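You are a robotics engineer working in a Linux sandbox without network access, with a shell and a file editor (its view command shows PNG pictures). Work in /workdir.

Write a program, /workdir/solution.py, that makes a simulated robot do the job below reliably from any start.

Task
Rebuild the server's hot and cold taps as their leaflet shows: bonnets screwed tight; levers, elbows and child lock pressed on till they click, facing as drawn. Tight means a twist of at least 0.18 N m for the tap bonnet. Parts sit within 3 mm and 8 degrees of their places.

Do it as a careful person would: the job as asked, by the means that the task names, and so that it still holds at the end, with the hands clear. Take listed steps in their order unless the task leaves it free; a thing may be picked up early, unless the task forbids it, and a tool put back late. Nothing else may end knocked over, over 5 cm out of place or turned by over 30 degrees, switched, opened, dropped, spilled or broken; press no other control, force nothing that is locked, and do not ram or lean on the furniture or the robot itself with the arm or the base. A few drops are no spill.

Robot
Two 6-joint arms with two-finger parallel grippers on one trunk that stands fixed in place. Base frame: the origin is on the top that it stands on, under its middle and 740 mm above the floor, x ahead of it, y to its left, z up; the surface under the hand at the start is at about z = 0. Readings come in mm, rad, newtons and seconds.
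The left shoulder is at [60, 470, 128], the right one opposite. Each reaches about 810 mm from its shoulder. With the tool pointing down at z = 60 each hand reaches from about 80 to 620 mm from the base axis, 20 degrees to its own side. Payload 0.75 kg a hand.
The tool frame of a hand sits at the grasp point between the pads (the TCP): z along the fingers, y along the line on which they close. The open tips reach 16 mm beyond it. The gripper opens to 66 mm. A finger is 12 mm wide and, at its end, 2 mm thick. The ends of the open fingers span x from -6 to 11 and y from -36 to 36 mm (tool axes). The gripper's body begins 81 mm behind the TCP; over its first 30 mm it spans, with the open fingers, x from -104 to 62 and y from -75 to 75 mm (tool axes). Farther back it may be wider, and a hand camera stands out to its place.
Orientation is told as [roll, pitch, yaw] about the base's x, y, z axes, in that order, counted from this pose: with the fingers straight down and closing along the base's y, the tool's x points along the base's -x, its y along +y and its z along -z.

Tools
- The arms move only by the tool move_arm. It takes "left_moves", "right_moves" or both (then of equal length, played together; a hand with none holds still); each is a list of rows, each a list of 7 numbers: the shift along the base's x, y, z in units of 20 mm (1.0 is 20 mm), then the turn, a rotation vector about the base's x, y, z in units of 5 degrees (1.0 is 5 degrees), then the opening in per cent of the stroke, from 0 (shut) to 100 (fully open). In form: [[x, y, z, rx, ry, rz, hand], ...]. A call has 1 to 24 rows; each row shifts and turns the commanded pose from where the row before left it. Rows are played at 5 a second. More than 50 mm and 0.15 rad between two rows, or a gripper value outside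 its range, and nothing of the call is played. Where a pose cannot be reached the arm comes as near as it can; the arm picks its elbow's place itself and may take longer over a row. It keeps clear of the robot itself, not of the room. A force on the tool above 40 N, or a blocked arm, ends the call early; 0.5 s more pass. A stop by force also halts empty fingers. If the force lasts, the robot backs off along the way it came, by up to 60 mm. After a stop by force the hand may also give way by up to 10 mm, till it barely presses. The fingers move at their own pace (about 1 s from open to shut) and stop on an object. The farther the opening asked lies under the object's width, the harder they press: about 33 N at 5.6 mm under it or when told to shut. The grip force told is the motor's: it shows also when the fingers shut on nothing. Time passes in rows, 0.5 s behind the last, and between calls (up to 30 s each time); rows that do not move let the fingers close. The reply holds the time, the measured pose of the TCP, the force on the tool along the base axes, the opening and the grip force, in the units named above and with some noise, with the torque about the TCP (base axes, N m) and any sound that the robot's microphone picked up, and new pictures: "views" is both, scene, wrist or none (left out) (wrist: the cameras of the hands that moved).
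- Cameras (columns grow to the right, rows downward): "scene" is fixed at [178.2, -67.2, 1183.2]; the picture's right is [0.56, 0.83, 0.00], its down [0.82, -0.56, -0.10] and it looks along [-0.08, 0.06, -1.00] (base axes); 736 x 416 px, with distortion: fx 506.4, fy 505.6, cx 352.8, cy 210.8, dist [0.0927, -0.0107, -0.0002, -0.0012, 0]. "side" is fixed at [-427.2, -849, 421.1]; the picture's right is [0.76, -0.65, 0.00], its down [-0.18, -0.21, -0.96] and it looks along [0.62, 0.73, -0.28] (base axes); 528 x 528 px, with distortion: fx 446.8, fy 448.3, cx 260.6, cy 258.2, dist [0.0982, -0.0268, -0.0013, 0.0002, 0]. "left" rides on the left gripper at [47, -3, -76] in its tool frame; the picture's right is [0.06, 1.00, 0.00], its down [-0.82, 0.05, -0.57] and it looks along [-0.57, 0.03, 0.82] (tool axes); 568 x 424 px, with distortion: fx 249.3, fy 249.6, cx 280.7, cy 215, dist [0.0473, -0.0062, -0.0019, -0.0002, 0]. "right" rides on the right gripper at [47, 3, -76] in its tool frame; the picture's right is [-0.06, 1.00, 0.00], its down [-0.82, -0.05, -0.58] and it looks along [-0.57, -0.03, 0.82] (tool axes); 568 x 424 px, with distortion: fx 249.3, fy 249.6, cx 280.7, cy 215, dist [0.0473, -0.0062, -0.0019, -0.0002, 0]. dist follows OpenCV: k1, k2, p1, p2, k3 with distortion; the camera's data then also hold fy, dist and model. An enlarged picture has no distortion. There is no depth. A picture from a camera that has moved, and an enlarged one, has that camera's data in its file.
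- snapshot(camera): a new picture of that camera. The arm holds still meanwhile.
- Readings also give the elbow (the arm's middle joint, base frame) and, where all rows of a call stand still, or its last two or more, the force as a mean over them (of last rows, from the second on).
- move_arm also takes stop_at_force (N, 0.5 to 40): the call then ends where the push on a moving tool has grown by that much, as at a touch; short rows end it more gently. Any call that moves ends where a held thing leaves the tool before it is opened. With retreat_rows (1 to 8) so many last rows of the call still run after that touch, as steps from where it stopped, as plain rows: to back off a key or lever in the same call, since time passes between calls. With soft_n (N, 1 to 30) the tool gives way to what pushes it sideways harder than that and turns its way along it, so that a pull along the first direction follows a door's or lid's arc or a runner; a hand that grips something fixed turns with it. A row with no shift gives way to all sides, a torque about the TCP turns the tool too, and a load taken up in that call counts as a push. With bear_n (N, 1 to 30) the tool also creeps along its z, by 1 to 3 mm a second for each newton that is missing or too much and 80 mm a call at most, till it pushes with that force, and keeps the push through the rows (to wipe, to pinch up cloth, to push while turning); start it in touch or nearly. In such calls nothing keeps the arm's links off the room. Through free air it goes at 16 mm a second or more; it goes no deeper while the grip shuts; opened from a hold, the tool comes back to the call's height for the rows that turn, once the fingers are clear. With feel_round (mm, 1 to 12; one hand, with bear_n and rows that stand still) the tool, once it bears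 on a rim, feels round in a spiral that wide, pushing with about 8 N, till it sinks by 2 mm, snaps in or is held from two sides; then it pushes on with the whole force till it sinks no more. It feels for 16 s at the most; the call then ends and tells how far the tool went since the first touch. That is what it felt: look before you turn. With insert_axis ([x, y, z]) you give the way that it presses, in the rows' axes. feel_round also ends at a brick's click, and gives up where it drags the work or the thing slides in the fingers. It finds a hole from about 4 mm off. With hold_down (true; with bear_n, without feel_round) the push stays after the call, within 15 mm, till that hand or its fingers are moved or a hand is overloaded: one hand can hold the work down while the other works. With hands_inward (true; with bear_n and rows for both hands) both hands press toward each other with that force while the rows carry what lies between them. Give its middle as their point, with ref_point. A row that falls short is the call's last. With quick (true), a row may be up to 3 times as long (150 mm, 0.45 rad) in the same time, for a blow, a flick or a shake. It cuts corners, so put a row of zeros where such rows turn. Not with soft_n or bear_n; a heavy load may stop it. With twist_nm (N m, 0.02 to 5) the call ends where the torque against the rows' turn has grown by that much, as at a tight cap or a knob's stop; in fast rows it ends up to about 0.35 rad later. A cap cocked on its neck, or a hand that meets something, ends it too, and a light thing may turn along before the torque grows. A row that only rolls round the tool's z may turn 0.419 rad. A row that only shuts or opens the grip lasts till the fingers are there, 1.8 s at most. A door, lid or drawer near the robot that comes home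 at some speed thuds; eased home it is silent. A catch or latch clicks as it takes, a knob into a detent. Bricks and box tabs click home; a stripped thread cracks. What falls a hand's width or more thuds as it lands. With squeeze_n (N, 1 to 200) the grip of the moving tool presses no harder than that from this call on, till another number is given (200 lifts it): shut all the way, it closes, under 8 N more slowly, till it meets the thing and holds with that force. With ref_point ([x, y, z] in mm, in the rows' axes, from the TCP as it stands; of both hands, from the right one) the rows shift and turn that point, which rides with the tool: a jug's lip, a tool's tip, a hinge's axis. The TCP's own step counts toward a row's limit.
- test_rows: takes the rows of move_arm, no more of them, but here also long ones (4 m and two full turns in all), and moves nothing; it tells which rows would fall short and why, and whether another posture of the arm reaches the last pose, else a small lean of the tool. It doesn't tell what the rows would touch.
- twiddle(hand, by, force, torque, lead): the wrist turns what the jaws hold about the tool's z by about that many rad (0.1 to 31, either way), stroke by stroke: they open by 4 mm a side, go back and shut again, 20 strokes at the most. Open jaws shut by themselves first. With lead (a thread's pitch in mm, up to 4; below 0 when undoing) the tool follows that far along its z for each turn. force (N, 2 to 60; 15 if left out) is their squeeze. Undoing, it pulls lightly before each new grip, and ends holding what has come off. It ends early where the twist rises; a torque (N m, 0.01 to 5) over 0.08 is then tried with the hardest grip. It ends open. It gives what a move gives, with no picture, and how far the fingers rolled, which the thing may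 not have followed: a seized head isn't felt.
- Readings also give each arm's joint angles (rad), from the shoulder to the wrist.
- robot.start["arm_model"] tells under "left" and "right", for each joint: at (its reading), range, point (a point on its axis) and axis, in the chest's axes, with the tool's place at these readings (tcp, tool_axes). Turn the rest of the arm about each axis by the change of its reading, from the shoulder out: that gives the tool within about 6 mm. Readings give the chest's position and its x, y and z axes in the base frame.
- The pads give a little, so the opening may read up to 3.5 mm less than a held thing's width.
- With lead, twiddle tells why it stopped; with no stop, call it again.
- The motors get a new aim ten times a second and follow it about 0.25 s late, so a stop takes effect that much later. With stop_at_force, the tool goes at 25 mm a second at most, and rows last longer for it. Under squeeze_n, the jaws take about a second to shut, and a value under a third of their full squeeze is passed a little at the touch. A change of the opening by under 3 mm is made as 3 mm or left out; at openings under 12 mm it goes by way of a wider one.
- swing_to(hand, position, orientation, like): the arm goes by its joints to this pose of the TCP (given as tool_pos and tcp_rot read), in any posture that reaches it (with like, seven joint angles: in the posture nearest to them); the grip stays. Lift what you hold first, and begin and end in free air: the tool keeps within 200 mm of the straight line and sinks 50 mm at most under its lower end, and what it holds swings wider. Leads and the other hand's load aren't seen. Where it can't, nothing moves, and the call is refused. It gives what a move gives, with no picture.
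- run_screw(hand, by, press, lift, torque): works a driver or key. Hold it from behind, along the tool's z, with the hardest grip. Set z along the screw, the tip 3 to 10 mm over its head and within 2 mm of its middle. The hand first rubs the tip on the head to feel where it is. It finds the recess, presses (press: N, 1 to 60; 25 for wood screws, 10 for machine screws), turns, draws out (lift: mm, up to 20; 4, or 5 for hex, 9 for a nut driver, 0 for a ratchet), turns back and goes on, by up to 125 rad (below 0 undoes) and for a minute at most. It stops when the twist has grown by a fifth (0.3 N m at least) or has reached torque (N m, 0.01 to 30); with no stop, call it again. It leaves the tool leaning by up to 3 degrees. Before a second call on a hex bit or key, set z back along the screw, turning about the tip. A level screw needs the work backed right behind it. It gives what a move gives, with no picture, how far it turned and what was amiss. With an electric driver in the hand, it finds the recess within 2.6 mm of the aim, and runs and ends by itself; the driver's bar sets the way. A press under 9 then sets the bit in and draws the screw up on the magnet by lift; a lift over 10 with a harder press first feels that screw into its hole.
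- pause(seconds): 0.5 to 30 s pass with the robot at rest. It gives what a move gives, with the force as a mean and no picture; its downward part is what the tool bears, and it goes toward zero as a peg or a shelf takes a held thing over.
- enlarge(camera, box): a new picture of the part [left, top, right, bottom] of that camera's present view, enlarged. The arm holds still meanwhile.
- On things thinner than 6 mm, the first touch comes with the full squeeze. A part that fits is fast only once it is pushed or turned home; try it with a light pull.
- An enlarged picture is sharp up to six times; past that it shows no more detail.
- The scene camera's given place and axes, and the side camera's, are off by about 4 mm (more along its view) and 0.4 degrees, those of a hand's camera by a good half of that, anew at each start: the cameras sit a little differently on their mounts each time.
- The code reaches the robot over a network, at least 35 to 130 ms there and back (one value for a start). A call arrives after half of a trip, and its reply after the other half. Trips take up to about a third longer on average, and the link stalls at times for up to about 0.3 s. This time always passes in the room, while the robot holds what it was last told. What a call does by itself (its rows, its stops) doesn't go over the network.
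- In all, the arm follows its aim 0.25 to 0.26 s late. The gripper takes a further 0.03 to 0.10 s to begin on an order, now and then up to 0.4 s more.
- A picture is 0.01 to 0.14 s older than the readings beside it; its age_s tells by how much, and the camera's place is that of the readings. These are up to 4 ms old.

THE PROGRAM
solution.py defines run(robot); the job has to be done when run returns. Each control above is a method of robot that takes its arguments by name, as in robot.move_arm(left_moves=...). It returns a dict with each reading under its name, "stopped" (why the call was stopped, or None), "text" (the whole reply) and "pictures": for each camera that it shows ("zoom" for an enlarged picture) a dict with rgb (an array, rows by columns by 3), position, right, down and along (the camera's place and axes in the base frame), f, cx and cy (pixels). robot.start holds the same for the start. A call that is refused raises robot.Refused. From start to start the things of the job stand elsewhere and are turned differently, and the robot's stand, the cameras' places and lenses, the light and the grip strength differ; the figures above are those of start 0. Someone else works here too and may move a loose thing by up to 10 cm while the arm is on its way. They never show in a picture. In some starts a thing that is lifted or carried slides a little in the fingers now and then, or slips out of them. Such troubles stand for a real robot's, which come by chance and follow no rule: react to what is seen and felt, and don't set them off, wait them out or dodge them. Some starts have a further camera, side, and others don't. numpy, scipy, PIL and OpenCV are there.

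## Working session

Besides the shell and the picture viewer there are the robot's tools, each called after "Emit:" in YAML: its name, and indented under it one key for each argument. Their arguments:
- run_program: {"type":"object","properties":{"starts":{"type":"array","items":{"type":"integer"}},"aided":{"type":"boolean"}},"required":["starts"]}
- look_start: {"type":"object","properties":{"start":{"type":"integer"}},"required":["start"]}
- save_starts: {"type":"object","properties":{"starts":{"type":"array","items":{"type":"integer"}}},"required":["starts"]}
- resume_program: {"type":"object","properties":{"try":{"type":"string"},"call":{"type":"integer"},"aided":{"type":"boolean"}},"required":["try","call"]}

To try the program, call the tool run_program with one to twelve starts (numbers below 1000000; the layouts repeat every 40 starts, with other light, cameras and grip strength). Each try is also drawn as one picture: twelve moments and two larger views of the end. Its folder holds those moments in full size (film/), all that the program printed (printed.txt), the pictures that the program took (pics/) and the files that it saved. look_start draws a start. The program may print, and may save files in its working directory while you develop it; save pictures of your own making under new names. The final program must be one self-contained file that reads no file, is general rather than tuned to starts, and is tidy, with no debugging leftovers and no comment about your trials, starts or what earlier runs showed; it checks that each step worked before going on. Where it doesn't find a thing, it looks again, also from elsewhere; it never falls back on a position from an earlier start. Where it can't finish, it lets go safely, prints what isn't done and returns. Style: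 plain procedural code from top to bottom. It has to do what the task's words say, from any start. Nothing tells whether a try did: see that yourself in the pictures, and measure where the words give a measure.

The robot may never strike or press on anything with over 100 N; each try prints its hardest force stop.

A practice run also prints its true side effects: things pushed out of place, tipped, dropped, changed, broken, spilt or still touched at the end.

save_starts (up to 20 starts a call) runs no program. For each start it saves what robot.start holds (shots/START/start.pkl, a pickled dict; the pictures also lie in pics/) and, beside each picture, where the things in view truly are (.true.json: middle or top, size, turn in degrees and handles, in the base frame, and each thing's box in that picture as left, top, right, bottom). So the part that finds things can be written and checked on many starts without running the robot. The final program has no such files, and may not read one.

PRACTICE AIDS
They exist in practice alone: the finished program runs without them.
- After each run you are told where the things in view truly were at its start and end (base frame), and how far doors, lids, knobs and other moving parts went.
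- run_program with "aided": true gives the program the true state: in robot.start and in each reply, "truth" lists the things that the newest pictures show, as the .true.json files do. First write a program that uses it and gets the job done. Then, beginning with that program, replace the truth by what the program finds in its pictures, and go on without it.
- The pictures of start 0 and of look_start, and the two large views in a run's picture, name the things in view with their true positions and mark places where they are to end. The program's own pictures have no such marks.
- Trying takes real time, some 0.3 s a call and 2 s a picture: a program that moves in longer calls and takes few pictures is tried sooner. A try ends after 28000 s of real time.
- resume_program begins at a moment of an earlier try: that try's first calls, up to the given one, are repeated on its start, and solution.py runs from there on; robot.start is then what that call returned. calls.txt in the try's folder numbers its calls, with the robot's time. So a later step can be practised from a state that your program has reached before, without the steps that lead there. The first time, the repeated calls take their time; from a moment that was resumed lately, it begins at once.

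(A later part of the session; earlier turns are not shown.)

```bash
cd /workdir && cat src/c_vision.py
```

```text
# ---------------------------------------------------------------------------------- pictures

def camera_pose(picture):
    u, _, v = np.linalg.svd(np.array([picture["right"], picture["down"], picture["along"]]).T)
    return pose_of(u @ v, picture["position"])


def shrunk(picture, f):
    """A picture with no longer a focal length than f: its edges are crisper, its grain is less."""
    share = min(f / picture["f"], 1.0)
    rgb = cv2.resize(picture["rgb"], None, fx=share, fy=share, interpolation=cv2.INTER_AREA)
    centre = {key: (picture[key] + 0.5) * share - 0.5 for key in ("cx", "cy")}
    return {**picture, **centre, "rgb": rgb, "f": picture["f"] * share}


def make_view(picture, pose=None):
    """An undistorted picture in Lab colours, with its camera and a mask of what to ignore."""
    rgb, f = picture["rgb"], picture["f"]
    centre = np.array([picture["cx"], picture["cy"]])
    mask = np.zeros(rgb.shape[:2], np.uint8)
    if "dist" in picture:
        given = np.array([[f, 0, centre[0]], [0, picture.get("fy", f), centre[1]], [0, 0, 1]])
        square = np.array([[f, 0, centre[0]], [0, f, centre[1]], [0, 0, 1]])
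        x, y = cv2.initUndistortRectifyMap(given, np.array(picture["dist"], float), None, square,
                                           rgb.shape[1::-1], cv2.CV_32FC1)
        rgb = cv2.remap(rgb, x, y, cv2.INTER_LINEAR, None, cv2.BORDER_REPLICATE)
        mask = cv2.remap(mask, x, y, cv2.INTER_NEAREST, None, cv2.BORDER_CONSTANT, 1)
    smooth = cv2.GaussianBlur(rgb.astype(np.float32) / 255, (0, 0), 0.8)
    return Record(rgb=rgb, lab=cv2.cvtColor(smooth, cv2.COLOR_RGB2Lab), f=f, centre=centre,
                  pose=camera_pose(picture) if pose is None else pose, size=rgb.shape[1::-1],
                  mask=mask, responses={})


def pixels(view, points):
    p = apply(inv(view.pose), points)
    return p[..., :2] / np.maximum(p[..., 2:], 1.0) * view.f + view.centre


def on_plane(view, pixel, height):
    """Where the ray through a pixel meets a level plane."""
    ray = view.pose[:3, :3] @ np.r_[(np.asarray(pixel) - view.centre) / view.f, 1]
    return view.pose[:3, 3] + ray * (height - view.pose[2, 3]) / min(ray[2], -1e-3)


def in_sight(view, points):
    u = pixels(view, points)
    seen = (u > 3).all(1) & (u < np.array(view.size) - 4).all(1)
    seen[seen] = view.mask[u[seen, 1].astype(int), u[seen, 0].astype(int)] == 0
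    return seen


def mask_out(view, points, margin):
    """Ignores the convex hull of some points, widened by a margin in pixels."""
    hull = cv2.convexHull(np.clip(pixels(view, points), -9000, 9000).astype(np.int32))
    cv2.fillConvexPoly(view.mask, hull, 1)
    cv2.polylines(view.mask, [hull], True, 1, 2 * int(np.ceil(margin)) + 1)


def outline(view, shape, pose, step, screens=()):
    """The visible edge points of a shape and their directions, in the shape's frame."""
    eye = apply(inv(pose), view.pose[:3, 3])
    points, directions = (np.vstack(x) for x in zip(*(edges_of(p, eye, step) for p in shape)))
    seen = in_sight(view, apply(pose, points))
    seen[seen] = ~hidden_by(shape + placed(screens, inv(pose)), points[seen], eye)
    return points[seen], directions[seen]


def pixel_normals(view, pose, points, directions):
    u = pixels(view, apply(pose, points))
    t = unit(pixels(view, apply(pose, points + 0.05 * directions)) - u)
    return u, np.c_[-t[:, 1], t[:, 0]]


def shade_gain(lightness):
    """How much more a step in colour counts in deep shade."""
    return np.clip(32 / (lightness + 1), 1, 3)


def nearest_edges(view, u, normals, width):
    """For each pixel the offset along its normal to the likeliest edge, and a weight."""
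    pitch = max(0.5, width / 5)
    offsets = np.arange(-16, 17) * pitch
    image = view.lab if pitch < 1.3 else cv2.GaussianBlur(view.lab, (0, 0), 0.6 * pitch)
    profile = 0
    for aside in (-1.5, 0, 1.5):
        start = u + aside * np.c_[normals[:, 1], -normals[:, 0]]
        at = (start[:, None] + offsets[:, None] * normals[:, None]).astype(np.float32)
        profile += cv2.remap(image, at, None, cv2.INTER_LINEAR, None, cv2.BORDER_REPLICATE) / 3
    slope = norm(profile[:, 2:] - profile[:, :-2], axis=2) / (2 * min(pitch, 1.3))
    before, here, after, offsets = slope[:, :-2], slope[:, 1:-1], slope[:, 2:], offsets[2:-2]
    strength = here * shade_gain(profile[:, 2:-2, 0])
    score = (here >= before) * (here >= after) * np.minimum(strength, 12)
    score = score * np.exp(-0.5 * (offsets / (1.5 * width)) ** 2)
    best = np.arange(len(u)), score.argmax(1)
    a, b, c = before[best], here[best], after[best]
    fine = np.clip(0.5 * (a - c) / np.minimum(a - 2 * b + c, -1e-6), -0.5, 0.5)
    weight = (score[best] > 0) * strength[best] ** 2 / (strength[best] ** 2 + 1.5 ** 2)
    return offsets[best[1]] + pitch * fine, weight


def fit(view, shape, pose, about, spread, start=None, widths=(6, 4, 2.5, 1.5, 1, 1), step=1.0,
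        screens=()):
    """Moves a shape from its expected pose till its outline lies on the picture's edges.

    The spread (3 x mm, 3 x degrees) tells how well that pose is known, along and round the axes
    of the frame `about`. The quality is the share of the outline that found an edge.
    """
    local = inv(about) @ pose
    shape = placed(shape, local)
    now = about if start is None else start @ inv(local)
    prior = np.diag(np.r_[spread[:3], np.radians(spread[3:])] ** -2.0)
    for i, width in enumerate(widths):
        if i % 2 == 0 or i == len(widths) - 1:
            points, directions = outline(view, shape, now, step, screens)
        if len(points) < 8:
            return Record(pose=pose, quality=0.0, count=0, covariance=inv(prior))
        u, normals = pixel_normals(view, now, points, directions)
        offset, weight = nearest_edges(view, u, normals, width)
        seen_from = inv(view.pose) @ now
        p = apply(seen_from, points)
        pull = np.c_[normals, -np.sum(normals * p[:, :2], 1) / p[:, 2]] * view.f / p[:, 2:]
        pull = pull @ seen_from[:3, :3]
        jacobian = np.c_[pull, np.cross(points, pull)]
        so_far, x = six_of(inv(about) @ now), np.zeros(6)
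        for scale in (width, width, width / 2, width / 2, width / 2):
            w = weight / (1 + ((offset - jacobian @ x) / scale) ** 2) ** 2 / (2 * width ** 2)
            information = jacobian.T @ (jacobian * w[:, None]) + prior
            x = np.linalg.solve(information, jacobian.T @ (w * offset) - prior @ so_far)
        now = now @ motion(x)
    quality = float(np.mean(weight * np.exp(-0.5 * (offset - jacobian @ x) ** 2)))
    return Record(pose=now @ local, quality=quality, count=len(points),
                  covariance=inv(information))


def edge_responses(view, shrink):
    """How much each pixel of the shrunk picture looks like an edge, for eight directions."""
    if shrink not in view.responses:
        image = cv2.resize(view.lab, None, fx=1 / shrink, fy=1 / shrink,
                           interpolation=cv2.INTER_AREA)
        gx, gy = cv2.Sobel(image, -1, 1, 0) / 8, cv2.Sobel(image, -1, 0, 1) / 8
        xx, xy, yy = (gx * gx).sum(2), (gx * gy).sum(2), (gy * gy).sum(2)
        layers, faint = [], (3 / shade_gain(image[..., 0])) ** 2
        for a in np.arange(8) * np.pi / 8:
            c, s = float(np.cos(a)), float(np.sin(a))
            energy = np.maximum(c * c * xx + 2 * c * s * xy + s * s * yy, 0)
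            r = (energy / (xx + yy + 1e-6)) ** 4 * energy / (energy + faint)
            layers.append(cv2.GaussianBlur(r, (0, 0), 0.9) - 0.7 * cv2.GaussianBlur(r, (0, 0), 5))
        view.responses[shrink] = np.array(layers)
    return view.responses[shrink]


def best_shift(view, shape, pose, reach, shrink, step, screens=()):
    """Slides an outline over the picture by up to `reach` pixels: best score and its shift."""
    points, directions = outline(view, shape, pose, step, screens)
    if len(points) < 8:
        return 0.0, np.zeros(2)
    u, normals = pixel_normals(view, pose, points, directions)
    n = int(reach / shrink) + 1
    padded = np.pad(edge_responses(view, shrink), ((0, 0), (n, n + 1), (n, n + 1)))
    layer = np.round(np.arctan2(normals[:, 1], normals[:, 0]) / np.pi * 8).astype(int) % 8
    corner = np.round((u + 0.5) / shrink - 0.5).astype(int)
    score = sum(padded[k, y:y + 2 * n + 1, x:x + 2 * n + 1] for k, (x, y) in zip(layer, corner))
    y, x = np.unravel_index(score.argmax(), score.shape)
    return float(score.max()) / (len(points) + 10), shrink * np.array([x - n, y - n], float)


def swung(view, pose, point, shift):
    """A pose turned about the camera so that a point of it moves by some pixels."""
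    eye = view.pose[:3, 3]
    ray = view.pose[:3, :3] @ np.r_[(pixels(view, point) + shift - view.centre) / view.f, 1]
    turn = np.degrees(np.cross(unit(point - eye), unit(ray)))
    return swing(eye, turn) @ pose


def slid(view, pose, point, shift):
    """A pose shifted level so that a point of it moves by some pixels."""
    return frame(on_plane(view, pixels(view, point) + shift, point[2]) - point) @ pose


def scale_at(view, point):
    """Pixels to the mm."""
    return view.f / max(apply(inv(view.pose), point)[2], 30.0)


def locate(view, shape, poses, reach, grain, spread, screens=(), keep=2):
    """The best fit of a shape within some reach of any of some poses, sought at some grain."""
    centre, trials = middle_of(shape), []
    for pose in poses:
        middle = apply(pose, centre)
        scale = scale_at(view, middle)
        shrink = int(np.clip(round(grain * scale), 1, 6))
        score, shift = best_shift(view, shape, pose, reach * scale, shrink, 1.5 * grain, screens)
        trials.append((score, slid(view, pose, middle, shift), shrink))
    trials.sort(key=lambda trial: -trial[0])
    fits = [fit(view, shape, pose, frame(apply(pose, centre)), spread, None,
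                np.maximum(shrink * np.array([2, 1.5, 1, 0.6, 0, 0]), 1), grain, screens)
            for _, pose, shrink in trials[:keep]]
    return max(fits, key=lambda found: found.quality)
```

```bash
cd /workdir && cat src/i_searching.py src/j_handling.py
```

```text
# --------------------------------------------------------------------------------- searching


def scene_view(job, window=None):
    """The scene camera's picture, or a part of it, with that camera's place corrected."""
    if window is None:
        picture = job.robot.snapshot(camera="scene")["pictures"]["scene"]
    else:
        picture = job.robot.enlarge(camera="scene", box=window)["pictures"]["zoom"]
    return make_view(picture, job.scene_shift @ camera_pose(picture))


def find_unit(job, view):
    poses = [frame((x, y, 0), (0, 0, turn))
             for x in (120, 260, 400) for y in (-130, 0, 130) for turn in range(-16, 17, 8)]
    found = locate(view, UNIT, poses, 90, 3, (15, 15, 0.1, 0.01, 0.01, 5), keep=4)
    if found.quality > 0.55 and found.count > 200:
        job.unit = found.pose


def find_leaflet(job, view):
    poses = [frame((x, y, 0), (0, 0, turn))
             for x in (400, 520) for y in (-150, 0, 150) for turn in range(-15, 16, 3)]
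    found = locate(view, SHAPES["leaflet"], poses, 90, 6, (15, 15, 0.1, 0.01, 0.01, 5), keep=5)
    if found.quality > 0.65 and found.count > 50:
        forget(job, loose(job, "leaflet"))
        job.things.append(thing("leaflet", found.pose, doubt=10))


def find_fixtures(job):
    """Finds the tap unit and the leaflet roughly: from above, or else with the hands' cameras."""
    for arm in [None] + job.arms:
        if arm:
            take_turn(job, arm)
            travel(job, arm, drawn_in(-0.8 * arm.side))
        view = hand_view(job, arm) if arm else scene_view(job)
        if job.unit is None:
            find_unit(job, view)
        if not loose(job, "leaflet"):
            find_leaflet(job, view)
        if job.unit is not None and loose(job, "leaflet"):
            break
    return job.unit is not None


def align_scene(job):
    """Corrects the scene camera's place by the tap unit, which the arms have measured."""
    view = scene_view(job)
    found = locate(view, UNIT, [job.unit], 25, 2, (15, 15, 5, 0.5, 0.5, 2))
    if found.quality > 0.55:
        job.scene_shift = job.unit @ inv(found.pose)
        view.pose = job.scene_shift @ view.pose
        find_leaflet(job, view)
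    return view


def go_look(job, arm, point, distance, anew=False):
    """Brings the open hand's camera to where it has a free sight of a point and round it; anew:
    from another side."""
    take_turn(job, arm)
    poses = np.array([pointing(arm, point, lean, roll, (12, 0, distance))
                      for lean in range(-30, 46, 15) for roll in range(-150, 151, 30)])
    q = joints_for(arm, poses)
    turn = np.abs(q[:, 5] - arm.q[5])
    costs = posture_costs(job, arm, poses, poses, STROKE) + 0.3 * turn + 6 * anew * (turn < 1.3)
    if point[2] < MANIFOLD_Z:
        costs = with_sight(job, costs, poses @ arm.mount, point, 16)
    return costs.min() < np.inf and travel(job, arm, q[costs.argmin()], STROKE)


def confirm(job, view, part):
    """Notes a find anew if a close picture shows it plainly, though against the unit."""
    view = without_rim(job, view, part.kind)
    screens = solid(placed(UNIT, job.unit)) + fitted_pieces(job)
    found = locate(view, SHAPES[part.kind], [part.pose], 7, 0.6, RESTING, screens)
    part = thing(part.kind, found.pose, found.quality)
    if found.quality > 0.72 and found.count > 60 and has_colour(view, part, screens):
        part.near = True
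        note(job, part)


def look_closer(job, part, arm=None):
    """Replaces a find by what a close picture shows there."""
    place = place_of(part)
    arm = arm or nearest_arm(job, place)

    def seen():
        return any(norm(place_of(other) - place) < 20 for other in loose(job, part.kind))

    arrived = go_look(job, arm, place, 100)
    forget(job, [part])
    if arrived:
        view = hand_view(job, arm, round_about(place, 65))
        scan(job, with_own_mask(view))
        if not seen() and by_the_unit(job, part):
            confirm(job, view, part)
    if not seen():
        job.found_empty.append(place)


def table_spots(job):
    """Points on the top where a part may lie."""
    spots = np.array([(x, y, 10.0) for x in range(-120, 630, 30) for y in range(-540, 541, 30)])
    free = within_reach(job, spots)
    for piece in robot_body(job) + placed(UNIT[:1], job.unit):
        free &= distance_to(piece, spots) > 4
    for leaflet in loose(job, "leaflet"):
        x, y, _ = apply(inv(leaflet.pose), spots).T
        free &= (x < 0) | (np.abs(y) > 215)
    return spots[free]


def unseen_in(view, spots):
    seen = [in_sight(view, spots + offset) for offset in round_about(np.zeros(3), 12)]
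    return spots[~np.all(seen, 0)]


def missing(job, names):
    return [name for name in names
            if sum(part.quality > SURE for part in loose(job, name)) < len(wanted(job, name))]


def clear_doubts(job, names):
    """Has a close look at doubtful finds, the likeliest first, while such parts are missing."""
    for name in names:
        for part in sorted(loose(job, name), key=lambda part: -part.quality):
            noted = any(part is other for other in job.things)
            if noted and part.quality <= SURE and missing(job, [name]):
                look_closer(job, part)


def search(job, names, everywhere):
    """Looks for parts of some kinds: from above, then with the hands, either where that view is
    blocked or everywhere."""
    for arm in job.arms:
        park(job, arm)
    spots = unseen = table_spots(job)
    size, u = np.array(job.scene.size), pixels(job.scene, spots)
    for corner in np.ndindex(4, 4):
        low = np.array(corner) / 3 * 0.7 * size
        if ((u > low) & (u < low + 0.3 * size)).all(1).sum() > 3:
            view = scene_view(job, [int(x) for x in np.r_[low, low + 0.3 * size]])
            scan(job, view, names)
            unseen = unseen_in(view, unseen)
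    clear_doubts(job, names)
    unseen = spots if everywhere else unseen
    while len(unseen) and missing(job, names):
        crowd = (norm(unseen[:, None] - unseen, axis=2) < 80).sum(1)
        spot = unseen[np.argmax(crowd * np.exp(-norm(unseen - job.unit[:3, 3], axis=1) / 120))]
        arm = nearest_arm(job, spot)
        if go_look(job, arm, spot, 150):
            view = hand_view(job, arm, round_about(spot, 100))
            scan(job, view, names)
            unseen = unseen_in(view, unseen)
            clear_doubts(job, names)
        unseen = unseen[norm(unseen - spot, axis=1) > 50]
    job.dropped.update(missing(job, names))
    for name in KINDS:
        surplus = sorted(loose(job, name), key=lambda part: -part.quality)[len(wanted(job, name)):]
        forget(job, [part for part in surplus if part.quality < 0.75])


# ---------------------------------------------------------------------------------- handling

def miss(arm, goal):
    """How far the pinch lies from where it should: across, and up or down."""
    error = apply(arm.pose, PINCH) - apply(goal, PINCH)
    return norm(error[:2]), abs(error[2])


def settle(job, arm, goal, across=0.7, along=1.2):
    """Corrects the tool's place a few times. Tells whether it ends at least fairly near."""
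    for _ in range(5):
        if np.less(miss(arm, goal), (across, along)).all() or not glide(job, arm, goal, 6.0):
            break
    return np.less(miss(arm, goal), (across + 1.5, along + 2)).all()


def withdraw(job, arm, height=35):
    glide(job, arm, lifted(arm.pose, height), 8)
    if not arm.order_known:
        renew_order(job, arm)


def let_go(job, arm, opening, height=35):
    """Takes the strain off the arm, opens the fingers and lifts the hand."""
    set_grip(job, arm, arm.opening)
    set_grip(job, arm, opening)
    job.in_hand = None
    withdraw(job, arm, height)


def look_at_part(job, arm, part, reach, in_front=()):
    """Fits a loose part anew in a close picture. Tells whether it is still there."""
    shape, middle = SHAPES[part.kind], place_of(part)
    view = hand_view(job, arm, round_about(middle, footprint(part.kind) / 2 + 15 + reach))
    screens = solid(placed(UNIT, job.unit)) + fitted_pieces(job) + list(in_front)
    screens += block_pieces(job) if part.kind != "ring" else []
    pose = part.pose
    if part.kind == "spring" and pose[2, 2] < 0.5:
        pose, reach = on_glitter(view, pose, reach), 1.5
    found = locate(view, shape, [pose], reach, 0.6, part.spread, screens)
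    if found.quality < 0.7:
        poses = [lifted(pose, height) for height in (-7, -3.5, 3.5, 7)]
        spread = np.maximum(part.spread, (0, 0, 2.5, 1, 1, 0))
        other = locate(view, shape, poses, reach, 0.6, spread, screens, keep=4)
        found = other if other.quality > found.quality + 0.12 else found
    if found.quality < (0.3 if colour_share(view, part.kind, found.pose, screens) > 0.2 else 0.55):
        return False
    part.pose = found.pose
    return True


def held_shapes(arm, plan):
    """Rubber is flattened between the fingers, to their opening and what the pads give."""
    shares = {min((arm.width + give) / plan.way.width, 1) for give in (0.5, 1.4, 2.3)}
    return [placed(SHAPES[plan.part.kind], inv(plan.held) @ np.diag([1, share, 1, 1]) @ plan.held)
            for share in (shares if KINDS[plan.part.kind].soft else [1])]


def look_in_hand(job, plan, more=()):
    """Fits the held part anew: it may have slid between the pads, or swung about them.
    Returns the picture, which also shows some more points, or None if the part is gone."""
    arm, part = plan.arm, plan.part
    about = arm.pose @ frame(PINCH)
    points = apply(arm.pose @ plan.held, inner_points(SHAPES[part.kind]))
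    view = hand_view(job, arm, np.vstack([points, round_about(about[:3, 3], 28), *more]))
    scale, widths = scale_at(view, about[:3, 3]), (5, 4, 2.5, 1.5, 1, 1)
    spin, spins = (1.5, [0]) if KINDS[part.kind].round else (4, [-10, 0, 10])
    narrow, wide = (1, 0.3, 1.5, 1.5, 3, spin), (2, 0.6, 2.5, 2, 5, spin + 0.5)
    found, shape = max(((fit(view, shape, arm.pose @ plan.held, about, narrow, None, widths, 0.6),
                         shape) for shape in held_shapes(arm, plan)), key=lambda x: x[0].quality)
    if found.quality < 0.72 * plan.quality:
        trials, merit = [], max(found.quality + 0.08, 0.42)
        for angle, depth, turn in product(range(-32, 33, 8), (-5, 0, 5), spins):
            pose = about @ frame((0, 0, depth), (0, angle, turn)) @ frame(-PINCH) @ plan.held
            score, shift = best_shift(view, shape, pose, 4 * scale, max(1, round(scale / 2)), 1.0)
            trials.append((score, swung(view, pose, about[:3, 3], shift)))
        for _, pose in sorted(trials, key=lambda trial: -trial[0])[:3]:
            other = fit(view, shape, pose, about, wide, None, widths, 0.6)
            moved = six_of(inv(plan.held) @ inv(arm.pose) @ other.pose)
            worth = other.quality - 0.2 * norm(moved[3:]) - 0.012 * norm(moved[:3])
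            if worth > merit:
                found, merit = other, worth
    if found.quality < 0.35 or arm.width < 0.4 * plan.way.width:
        return None
    plan.held, plan.quality = inv(arm.pose) @ found.pose, (plan.quality + found.quality) / 2
    return view


def close_on(job, plan):
    """Shuts the fingers on the part, which centres it between them."""
    arm, part = plan.arm, plan.part
    shut(job, arm, KINDS[part.kind].squeeze)
    plan.held, plan.quality = inv(arm.pose) @ part.pose, 0.75
    plan.held[1, 3] -= apply(plan.held @ plan.way.grip, PINCH)[1]
    job.in_hand = plan


def pick(job, plan):
    """Takes up a part. Tells whether it is in the hand."""
    arm, part, way = plan.arm, plan.part, plan.way
    take_turn(job, arm)
    hover = hover_height(part, way.grip)
    top = heights_of(SHAPES[part.kind], part.pose)[1] - apply(part.pose @ way.grip, PINCH)[2]
    plan.start = part.pose @ way.grip
    above = joints_for(arm, lifted(plan.start, hover))
    done = travel(job, arm, above, way.width + ROOM_FOR_FINGERS)
    for height, reach in ((top + 8, 12), (1.5, 4)):
        if done and not look_at_part(job, arm, part, reach):
            job.failed_grips.append((plan.start, 2))
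            part.near = False
            withdraw(job, arm, 15)
            return False
        plan.start = part.pose @ way.grip
        done = done and glide(job, arm, lifted(plan.start, height), 6)
    if not (done and settle(job, arm, plan.start)):
        job.failed_grips.append((plan.start, 4 if done else 20))
        part.near = False
        withdraw(job, arm, hover)
        return False
    close_on(job, plan)
    forget(job, [part])
    for height, step in ((12, 3), (hover, 8)):
        glide(job, arm, lifted(plan.start, height), step)
    if look_in_hand(job, plan):
        return True
    job.failed_grips.append((plan.start, 4))
    put_back(job, plan)
    return False


def put_back(job, plan):
    """Lets go of whatever is in the hand where the part was taken up, and counts it as lost."""
    arm, part = plan.arm, plan.part
    if holds_something(job, arm):
        above = lifted(plan.start, hover_height(part, plan.way.grip))
        there = norm(miss(arm, above)) < 10
        if there or travel(job, arm, joints_for(arm, above), load=load_of(plan)):
            glide(job, arm, lifted(plan.start, 3), 5, free=False)
    let_go(job, arm, plan.way.width + ROOM_FOR_FINGERS)
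    job.dropped.add(part.kind)
    job.things.append(thing(part.kind, part.pose))


def load_of(plan):
    return covering_balls(placed(SHAPES[plan.part.kind], plan.held), 3)


def carry(job, plan):
    """Brings the held part over its target. Returns the pose that it is to get, or None."""
    arm, target = plan.arm, plan.target
    for _ in range(4):
        held = plan.held
        costs = goal_costs(job, arm, plan.part, inv(held), arm.width, target, 10)
        if costs.min() == np.inf:
            break
        goal = target.poses[costs.argmin()]
        above = target.above[costs.argmin()] @ inv(held) @ KINDS[plan.part.kind].cant
        arrived = travel(job, arm, joints_for(arm, above), load=load_of(plan))
        plan.view = look_in_hand(job, plan, [round_about(goal[:3, 3], 70)])
        if plan.view is None:
            break
        if arrived and norm(six_of(inv(held) @ plan.held)[3:]) < 0.12:
            return goal
    return None


def unit_shift(job, view, point, screens=()):
    """The small motion by which a picture shows the unit off its place, near some point."""
    found = fit(view, UNIT, job.unit, frame(point), (3, 3, 1.5, 0.4, 0.4, 0.4),
                screens=fitted_pieces(job) + list(screens))
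    return found.pose @ inv(job.unit) if found.quality > 0.35 else np.eye(4)


def stir_down(job, arm, start, goal, radius, rows=20):
    """Lowers the tool in small circles, so that the held part's edge doesn't stick on a rim."""
    share = np.arange(1, rows + 1) / rows
    angle, size = np.arange(rows) * 2 * np.pi / 5, radius * np.minimum(1, 2 * (1 - share))
    places = start[:3, 3] + np.outer(share, goal[:3, 3] - start[:3, 3])
    places[:, :2] += size[:, None] * np.c_[np.cos(angle), np.sin(angle)]
    path = joints_for(arm, pose_of(np.tile(goal[:3, :3], (rows, 1, 1)), places))
    return follow(job, arm, path, free=False)


def feel_way_in(job, arm):
    """Lets the hand feel round till the held part sinks onto its post."""
    play(job, arm, [arm.order] * 3, bear_n=6, feel_round=4, insert_axis=[0, 0, -1])
    renew_order(job, arm)


def lower(job, plan, goal, attempt):
    """Lowers the held part onto its tap, aiming by what the hand's camera shows.
    Returns how far the tool stays over its goal, or None if the part is gone."""
    arm, spec, point = plan.arm, KINDS[plan.part.kind], goal[:3, 3]

    def aim(height):
        screens = placed(SHAPES[plan.part.kind], arm.pose @ plan.held)
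        lead = spec.lead * unit(np.cross(arm.pose[:3, 1], [0, 0, -1]))
        lead += spec.short * unit((arm.shoulder - point) * [1, 1, 0])
        seen = unit_shift(job, plan.view, point, screens) @ goal
        return frame(lead + [0, 0, height - spec.let_go]) @ seen @ inv(plan.held) @ spec.cant

    for height in sorted({spec.clear + 4, spec.mouth + 4}, reverse=True):
        glide(job, arm, aim(height), 6)
        if spec.by_feel:
            shut(job, arm, 25)
        plan.view = look_in_hand(job, plan, [round_about(point, 40)])
        if plan.view is None:
            return None
    start = aim(spec.mouth + 1.5)
    glide(job, arm, start, 3)
    settle(job, arm, start, 0.5, 1.5)
    end = lifted(start, spec.let_go - spec.mouth - 1.5)
    if spec.by_feel and attempt and angle_between(goal[:3, 0], job.unit[:3, 0]) < 3:
        feel_way_in(job, arm)
    elif spec.stir:
        stir_down(job, arm, start, end, spec.stir + 0.35 * attempt)
    else:
        glide(job, arm, end, 1)
        settle(job, arm, end, 0.45, 0.9)
    return apply(arm.pose, PINCH)[2] - apply(end, PINCH)[2]


def insert(job, plan):
    """Puts the held part on its tap, lifting it for another try where it sticks on an edge.
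    Tells whether it was let go there."""
    arm, spec = plan.arm, KINDS[plan.part.kind]
    for attempt in range(3):
        goal = carry(job, plan)
        if goal is None:
            break
        clicks = job.clicks
        gap = lower(job, plan, goal, attempt)
        if gap is not None and (gap < 3.2 or (attempt == 2 and not (spec.top and gap > 6))):
            plan.part.pose, plan.part.clicked = arm.pose @ plan.held, job.clicks > clicks
            let_go(job, arm, max(arm.width, plan.way.width) + spec.opens)
            return True
        withdraw(job, arm, spec.clear + 8 - spec.let_go)
    return False


def put_down(job, plan):
    """Puts the held part down on the top. Tells whether it got there."""
    goal = carry(job, plan)
    if goal is None:
        return False
    arm, part, pose = plan.arm, plan.part, goal @ inv(plan.held)
    glide(job, arm, lifted(pose, 6), 6)
    settle(job, arm, lifted(pose, 6), 2, 1.5)
    glide(job, arm, lifted(pose, -0.5), 1.5, free=False)
    let_go(job, arm, plan.way.width + ROOM_FOR_FINGERS + 4, 45)
    job.dropped.add(part.kind)
    job.things.append(thing(part.kind, goal))
    return True


def way_out(job, plan, spring):
    """The level shift that takes a hooked spring to where there is the most room round it."""
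    arm, shifts = plan.arm, np.vstack([far * level_ways(10) for far in (25, 40, 55)])
    ends, load = place_of(spring) + shifts, covering_balls(placed(SHAPES["stem"], plan.held), 1.5)
    rooms = [clearance(job, arm, joints_for(arm, straight(arm.pose, frame(shift) @ arm.pose, 5)),
                       arm.width, [spring], load).min() for shift in shifts]
    free = np.min([distance_to(piece, ends + [0, 0, height])
                   for piece, _ in obstacles(job, [spring]) for height in (40, 70)], 0)
    plate = placed(UNIT, job.unit)[1]
    beyond = (np.abs(apply(inv(plate.at), ends)) - plate.half)[:, :2].max(1)
    merits = (np.minimum(free, 40) + 10 * np.minimum(rooms, 0) - norm(shifts, axis=1) / 10
              - np.select([beyond < -10, beyond < 14], [0, 40], 20))
    return shifts[merits.argmax()]


def hook_out(job, plan):
    """Puts the held stem's end into a spring and draws that into the open."""
    arm, spring, goal = plan.arm, plan.target.hooked, carry(job, plan)
    if goal is None:
        return False
    in_spring = inv(frame(spring.pose[:3, 3])) @ goal

    def aim(back):
        return frame(spring.pose[:3, 3]) @ in_spring @ frame((0, 0, back)) @ inv(plan.held)

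    found = True
    for back, reach in ((35, 8), (16, 3)):
        glide(job, arm, aim(back), 6)
        found = found and look_in_hand(job, plan) and look_at_part(
            job, arm, spring, reach, placed(SHAPES["stem"], arm.pose @ plan.held))
    if found and settle(job, arm, aim(13), 0.5, 1.5) and glide(job, arm, aim(0), 2):
        shift = way_out(job, plan, spring)
        spring.pose = frame(shift + 2 * unit(shift)) @ spring.pose
        glide(job, arm, aim(0), 2.5)
        spring.pose = frame(-2 * unit(shift)) @ spring.pose
        glide(job, arm, aim(0), 1)
    for back, step in ((16, 2), (75, 8)):
        glide(job, arm, aim(back), step)
    spring.near = False
    return True


def move_part(job, plan):
    """Carries out a plan. Tells whether the part was let go at its target."""
    if not pick(job, plan):
        return False
    if plan.target.hooked and hook_out(job, plan):
        plan.target = tap_target(job, "stem", wanted(job, "stem")[0])
    if not plan.target.hooked and (insert if plan.target.side else put_down)(job, plan):
        return True
    put_back(job, plan)
    return False
```

```bash
cd /workdir && cat src/k_fastening.py src/l_job.py
```

```text
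# --------------------------------------------------------------------------------- fastening

STIFFNESS = np.array([43, 265, 227, 10, 37, 10.4])
THREAD_PITCH = 2.0
ROLL_RANGE = 140.0


def inspect(job, arm, part, side, height):
    """Fits a part on a tap anew, if need be from a second side. Tells whether it was seen."""
    point, finds = seat_of(job, part.kind, side, max(KINDS[part.kind].seat + 10, 78))[:3, 3], []
    for anew in (False, True):
        if all(found.quality < 0.6 for found in finds) and go_look(job, arm, point, 65, anew):
            view = hand_view(job, arm, round_about(point, 45 if KINDS[part.kind].round else 60))
            finds.append(find_on_tap(job, view, part, side, height))
    found = max(finds, key=lambda found: found.quality, default=None)
    if found is None or found.quality < (0.6 if KINDS[part.kind].grey else 0.45):
        return False
    part.pose, part.quality = found.pose, found.quality
    return True


def find_on_tap(job, view, part, side, height):
    """The best fit of a part on a tap: upright near some height, or else perched at any slant."""
    spec, shape = KINDS[part.kind], SHAPES[part.kind]
    turn = 0 if spec.round else turn_of(job, part)
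    others = imagined(job, [other for other in job.things if other is not part])
    expected = seat_of(job, part.kind, side, height, turn)
    shift = unit_shift(others, view, apply(expected, middle_of(shape)), placed(shape, expected))
    view.pose = inv(shift) @ view.pose
    screens = placed(UNIT, job.unit) + fitted_pieces(others)
    poses = [seat_of(job, part.kind, side, height + up, turn + more) for up in (0, -1, 1)
             for more in ((0,) if spec.round else range(-40, 41, 8))]
    spread = (0.4, 0.4, 2, 1.5, 1.5, 1) if spec.round else (1, 1, 2, 3, 3, 5)
    if part.kind == "spring":
        return locate(view, shape, poses, 1.5, 0.6, (1, 1, 1, 4, 4, 1), screens, keep=3)
    found = locate(view, shape, poses, 0, 0.6, spread, screens, keep=3)
    if not spec.round and found.quality < 0.75:
        poses = [seat_of(job, part.kind, side, height, turn + more) for more in range(48, 313, 8)]
        other = locate(view, shape, poses, 0, 0.6, spread, screens, keep=3)
        found = other if other.quality > found.quality + 0.05 else found
    if not spec.round and found.quality < 0.75:
        turn = heading((inv(job.unit) @ found.pose)[:3, 0])
        poses = [seat_of(job, part.kind, side, height, turn + more) @ swing((0, 0, 5), 14 * axis)
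                 for more in (-10, 0, 10) for axis in level_ways(30)]
        other = locate(view, shape, poses, 2, 0.6, (1.5, 1.5, 2, 8, 8, 8), screens, keep=6)
        found = other if other.quality > found.quality + 0.08 else found
    if spec.round and colour_share(view, part.kind, found.pose, screens) > 0.6 and (
            colour_outside(view, part.kind, found.pose) < 0.1):
        found.quality = max(found.quality, 0.7)
    if found.quality < 0.7:
        top, tilts, reach = ((RIM_Z, (14, 27, 38), 5) if part.kind == "ring"
                             else (spec.mouth, (10, 25, 40, 60), 9))
        poses = [seat_of(job, part.kind, side, top - down, turn)
                 @ swing(middle_of(shape), tilt * axis)
                 for down in (0, 6) for tilt in tilts for axis in level_ways(30)]
        perched = locate(view, shape, poses, reach, 0.7, PERCHED, screens, keep=6)
        if perched.quality > max(found.quality + 0.04 + reach / 100, 0.55):
            found = perched
    if colour_share(view, part.kind, found.pose, screens) < 0.4:
        found.quality -= 0.28
    return found


def sits(job, part, side, rise):
    """Whether a part is on its tap's axis, at most by some height over its seat."""
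    off = inv(seat_of(job, part.kind, side)) @ part.pose
    return norm(off[:2, 3]) < 3 and off[2, 3] < rise and angle_between(off[:3, 2], [0, 0, 1]) < 9


def turn_of(job, part):
    return heading((inv(job.unit) @ part.pose)[:3, 0])


def rise_of(job, part):
    """How far a part on a tap stands over its seat."""
    return (inv(job.unit) @ part.pose)[2, 3] - KINDS[part.kind].seat


def over(arm, point, roll, in_tool=PINCH):
    """The tool on a point, as upright as the arm's reach allows."""
    for lean in range(0, 30, 2):
        if joints_for(arm, pointing(arm, point + [0, 0, 25], lean, 0, in_tool))[2] > 0.45:
            break
    return pointing(arm, point, lean, roll, in_tool)


def come_down_on(job, arm, part, height, roll, opening, in_tool=PINCH):
    """Brings the tool to some height on a fitted part's axis. Returns that point, or None."""
    point = seat_of(job, part.kind, part.side)[:3, 3] + [0, 0, height]
    top = max(heights_of(SHAPES[part.kind], part.pose)[1], 108 * (part.kind == "bonnet"))
    above = np.array([0, 0, top + 14 - point[2]])
    take_turn(job, arm)
    if not travel(job, arm, joints_for(arm, over(arm, point + above, roll, in_tool)), opening):
        return None
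    point = apply(unit_shift(job, hand_view(job, arm, round_about(point, 60)), point), point)
    goal = over(arm, point, roll, in_tool)
    for rise in (min(above[2], 18) / 2, 0):
        glide(job, arm, lifted(goal, rise), 5)
    if settle(job, arm, goal):
        return point
    withdraw(job, arm)
    return None


def twist(job, arm, point, first, last, sink=0.0):
    """Rolls the tool about the upright through a point. Returns by how much the wrist then lags."""
    count = int(abs(last - first) / 7.5) + 1
    poses = [over(arm, point - [0, 0, sink * share], first + (last - first) * share)
             for share in np.arange(1, count + 1) / count]
    path = joints_for(arm, np.array(poses))
    follow(job, arm, path, free=False)
    return path[-1, 5] - arm.q[5]


def screw_down(job, part):
    """Runs a bonnet down with a light grip, then tightens it in small steps with a hard one."""
    arm = nearest_arm(job, part.pose[:3, 3])
    for _ in range(10):
        rise = rise_of(job, part)
        free_turn = min((rise - 0.6) / THREAD_PITCH * 360, 2 * ROLL_RANGE)
        point = come_down_on(job, arm, part, rise + 10.5, ROLL_RANGE, 46)
        if point is None:
            continue
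        tight = False
        if free_turn > 40:
            shut(job, arm, 12)
            sink = free_turn / 360 * THREAD_PITCH
            twist(job, arm, point, ROLL_RANGE, ROLL_RANGE - free_turn, sink)
        else:
            shut(job, arm, 200)
            roll, lags = ROLL_RANGE, [0.0]
            while not tight and roll > -ROLL_RANGE:
                step = 5 if lags[-1] < 0.015 else 1.5
                lags.append(twist(job, arm, point, roll, roll - step))
                roll, tight = roll - step, lags[-1] > 0.04 or min(lags[-5:]) > 0.025
                point = point - [0, 0, step / 360 * THREAD_PITCH]
        let_go(job, arm, 46)
        if not inspect(job, arm, part, part.side, KINDS["bonnet"].seat + rise - 1):
            return False
        if tight:
            return rise_of(job, part) < 1.5
    return False


def push_ring_down(job, arm, part):
    """Pushes a ring that sticks on the tap's neck down to its seat, a finger on either side."""
    roll = (heading(part.pose[:3, 2]) - heading(part.pose[:3, 3] - arm.shoulder)) % 180 - 90
    height = heights_of(SHAPES["ring"], part.pose)[1] + 2 - KINDS["ring"].seat
    point = come_down_on(job, arm, part, height, roll, 31, TIP)
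    if point is not None:
        start = over(arm, point, roll, TIP)
        stir_down(job, arm, start, lifted(start, 7 - height), 1.0)
        withdraw(job, arm, 40)


def level_ring(job, arm, part, pull):
    """Takes a ring that hangs askew on the rim lightly by its sides, and eases it over the rim,
    pulling it some way toward its high side."""
    low = unit(part.pose[:3, 2] * [1, 1, 0])
    axis, tilt = np.cross([0, 0, 1], low), angle_between(part.pose[:3, 2], [0, 0, 1])
    roll = (heading(low) - heading(part.pose[:3, 3] - arm.shoulder) + 90) % 180 - 90
    middle, seat = place_of(part), seat_of(job, "ring", part.side)[:3, 3]
    point = come_down_on(job, arm, part, middle[2] - seat[2], roll, 44, PINCH - [0, 0, 1.5])
    if point is None:
        return
    upright, off_axis = over(arm, point, roll, PINCH - [0, 0, 1.5]), (middle - seat) @ low

    def holding(aside, height, slope):
        return (frame(aside * low + [0, 0, height - middle[2]])
                @ swing(point, (slope - tilt / 2) * axis) @ upright)

    glide(job, arm, holding(off_axis, middle[2], tilt), 2)
    settle(job, arm, holding(off_axis, middle[2], tilt))
    set_grip(job, arm, 35.4, squeeze_n=200)
    stages = [arm.pose, holding(0.3 - pull, RIM_Z + 0.8, 9), holding(-pull, RIM_Z - 2.5, 0),
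              holding(0, 73, 0)]
    path = np.vstack([straight(a, b, 1.0, 2.0) for a, b in zip(stages, stages[1:])])
    follow(job, arm, joints_for(arm, path), free=False)
    let_go(job, arm, 44, 45)


def seat_ring(job, part):
    """Works a ring down its tap's neck. Tells whether it lies on its seat."""
    arm = nearest_arm(job, part.pose[:3, 3])
    for attempt in range(8):
        if sits(job, part, part.side, 2):
            return True
        if angle_between(part.pose[:3, 2], [0, 0, 1]) > (19 if attempt % 2 == 0 else 12):
            level_ring(job, arm, part, (0.6, 1.6, 2.6, 1.1)[attempt % 4])
        else:
            push_ring_down(job, arm, part)
        if not inspect(job, arm, part, part.side, KINDS["ring"].seat):
            return False
    return sits(job, part, part.side, 3)


def align(job, part):
    """Turns a lever or an elbow on its post till it faces as drawn."""
    spec, arm = KINDS[part.kind], nearest_arm(job, part.pose[:3, 3])
    way = spec.holds[0]
    for _ in range(4):
        turn = turn_of(job, part)
        if abs(turn) < 2.5:
            return True
        last = heading(job.unit[:3, 0]) - heading(part.pose[:3, 3] - arm.shoulder)
        last = min(last + np.arange(-360, 361, 180), key=lambda roll: abs(roll + 0.6 * turn))
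        first, last = last + turn, np.clip(last, -160, 160)
        height = rise_of(job, part) + way.frames[0][2, 3]
        point = come_down_on(job, arm, part, height, first, way.width + 12)
        if point is not None:
            shut(job, arm, min(spec.squeeze, 10))
            twist(job, arm, point, first, last)
            let_go(job, arm, way.width + 12)
            part.pose = part.pose @ frame(degrees=(0, 0, last - first))
        if not inspect(job, arm, part, part.side, spec.seat + 1):
            return False
    return abs(turn_of(job, part)) < 6


def press(job, part):
    """Pushes on a part, harder each time, till it clicks. Tells whether it bore the fingers."""
    arm, (height, opening) = nearest_arm(job, part.pose[:3, 3]), KINDS[part.kind].top
    point = come_down_on(job, arm, part, height + 4, 0, opening, TIP)
    if point is None:
        return False
    clicks = job.clicks
    touching = glide(job, arm, over(arm, point - [0, 0, 6], 0, TIP), 1.5, free=False)
    orders = joints_for(arm, arm.order)
    nudged = tool_pose(arm, arm.q + 1e-4 * np.eye(6)) @ np.r_[TIP, 1]
    per_newton = (apply(arm.pose, TIP)[2] - nudged[:, 2]) / 0.1 / STIFFNESS
    for force in (20, 30, 38, 46):
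        if touching and job.clicks == clicks:
            shares = np.array([0.4, 0.7, 0.9, 1, 1, 1, 1, 1, 1, 0.5, 0])[:, None]
            touching = play(job, arm, tool_pose(arm, orders + shares * force * per_newton))
    part.clicked, borne = job.clicks > clicks, apply(arm.pose, TIP)[2] > point[2] - 11
    withdraw(job, arm, 25)
    return borne


def press_home(job, part):
    """Turns a part as drawn and presses it till it clicks, or has borne every push on its seat."""
    spec, arm, pushes = KINDS[part.kind], nearest_arm(job, part.pose[:3, 3]), 0
    for _ in range(3):
        if not part.clicked and (spec.round or align(job, part)):
            pushes += press(job, part)
        seen = inspect(job, arm, part, part.side, spec.seat + 1 - part.clicked)
        if not (seen or part.clicked):
            return False
        if part.clicked or (pushes == 3 and sits(job, part, part.side, 1.3)):
            return spec.round or abs(turn_of(job, part)) < 8
    return False


def fasten(job, part):
    """Does what a part on its tap still needs. Tells whether it is home."""
    if part.kind == "bonnet":
        return screw_down(job, part)
    if part.kind == "ring":
        return seat_ring(job, part)
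    return KINDS[part.kind].top is None or press_home(job, part)


# ----------------------------------------------------------------------------------- the job

def note_on_tap(job, arm, part, side):
    """Looks whether a part lies on a tap, and notes how: in its place or perched."""
    spec = KINDS[part.kind]
    rise = 6 if part.kind == "bonnet" else 1 if spec.top else 0
    if not inspect(job, arm, part, side, spec.seat + rise):
        job.dropped.add(part.kind)
        return False
    forget(job, [other for other in loose(job, part.kind)
                 if norm(place_of(other) - place_of(part)) < 20])
    job.things.append(part)
    if sits(job, part, side, rise + 4.5) or part.kind == "ring":
        part.side, part.doubt = side, 0.5
    else:
        part.side, part.spread, part.near, part.quality = None, PERCHED, True, 1.5
    return True


def check_tap(job, arm, part, side):
    """Notes a part that was left on a tap. If it is gone, spring and stem may have gone with it:
    they count as lost where the part under them is seen."""
    if note_on_tap(job, arm, part, side) or part.kind not in ("spring", "ring", "bonnet"):
        return
    inner = [other for name in ("spring", "stem", "cup") for other in job.things
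             if other.kind == name and other.side == side]
    for other in inner:
        if inspect(job, arm, other, side, KINDS[other.kind].seat):
            return
        forget(job, [other])
        job.dropped.add(other.kind)
    job.things += inner


def look_for_strays(job, arm, name):
    """A part that got away may have come to lie on a tap."""
    for side in wanted(job, name):
        note_on_tap(job, arm, thing(name, seat_of(job, name, side)), side)


def bring_part(job, name):
    """Makes the next move with the loose parts of one kind, or first has a close look at them.
    Tells whether there is such a move."""
    plan = choose_plan(job, name)
    unsure = [plan.part, plan.target.hooked] if plan else likeliest(job, name)
    unsure = [part for part in unsure if part and not part.near]
    if unsure:
        look_closer(job, unsure[0], plan and plan.arm)
    elif plan is None:
        return False
    elif move_part(job, plan):
        if plan.target.side:
            check_tap(job, plan.arm, plan.part, plan.target.side)
    elif plan.held is not None and norm((plan.arm.pose - job.unit)[:2, 3]) < 150:
        look_for_strays(job, plan.arm, plan.part.kind)
    return True


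def kinds_to_do(job):
    return [name for name, spec in KINDS.items()
            if sum(part.kind == name and part.fast for part in job.things) < len(spec.sides)]


def assemble(job):
    """Fits and fastens the parts in the leaflet's order. Returns why it had to give up, if so."""
    steps, setbacks, searches = Counter(), Counter(), Counter()
    while kinds_to_do(job):
        name = kinds_to_do(job)[0]
        part = next((p for p in job.things if p.kind == name and p.side and not p.fast), None)
        steps[name] += 1
        if steps[name] > 50 or setbacks[name] > 3:
            return f"The {name} would not go home."
        if part:
            part.fast = fasten(job, part)
            if not part.fast:
                setbacks[name] += 1
                forget(job, [part])
                check_tap(job, nearest_arm(job, place_of(part)), part, part.side)
        elif loose(job, name):
            if not bring_part(job, name):
                return f"No grip reaches the {name}."
        elif searches[name] < 6:
            searches[name] += 1
            look_for_strays(job, job.arms[searches[name] % 2], name)
            if missing(job, [name]):
                search(job, [name], searches[name] > 1)
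        else:
            return f"The {name} was not found."
    return None


def prepare(job):
    """Measures cameras and arms, and finds the things. Tells whether the tap unit is among them."""
    for arm in job.arms:
        measure_mount(arm, make_view(job.robot.start["pictures"][arm.hand]))
        renew_order(job, arm)
        high, parked = drawn_in(arm.q[0]), drawn_in(0.3 * arm.side)
        follow(job, arm, np.vstack([joint_line(arm, arm.q, high), joint_line(arm, high, parked)]))
    if not (find_fixtures(job) and calibrate(job)):
        return False
    for arm in job.arms:
        park(job, arm)
    job.scene = align_scene(job)
    for everywhere in (False, True):
        if missing(job, KINDS):
            search(job, list(KINDS), everywhere)
    return True


def stand_back(job):
    """Lets go of whatever is still held, and parks the arms."""
    if job.in_hand:
        put_back(job, job.in_hand)
    for arm in job.arms:
        if arm.opening == 0 and arm.width > 1.5:
            let_go(job, arm, arm.width + ROOM_FOR_FINGERS)
        park(job, arm)


def run(robot):
    """Does the job, tells what isn't done, and takes the hands away."""
    job = Record(robot=robot, arms=[make_arm(robot.start, hand) for hand in HANDS], unit=None,
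                 things=[], scene=None, scene_shift=np.eye(4), dropped=set(), found_empty=[],
                 failed_grips=[], clicks=0, in_hand=None)
    take_readings(job, robot.start)
    try:
        hindrance = assemble(job) if prepare(job) else "The tap unit was not found."
    except (robot.Refused, ValueError) as trouble:
        hindrance = f"The work was broken off: {trouble}."
    if hindrance:
        print(hindrance, "Not done:", ", ".join(kinds_to_do(job)))
    else:
        print("Both taps are rebuilt.")
    try:
        stand_back(job)
    except robot.Refused as trouble:
        print(f"The arms could not be parked: {trouble}")
```

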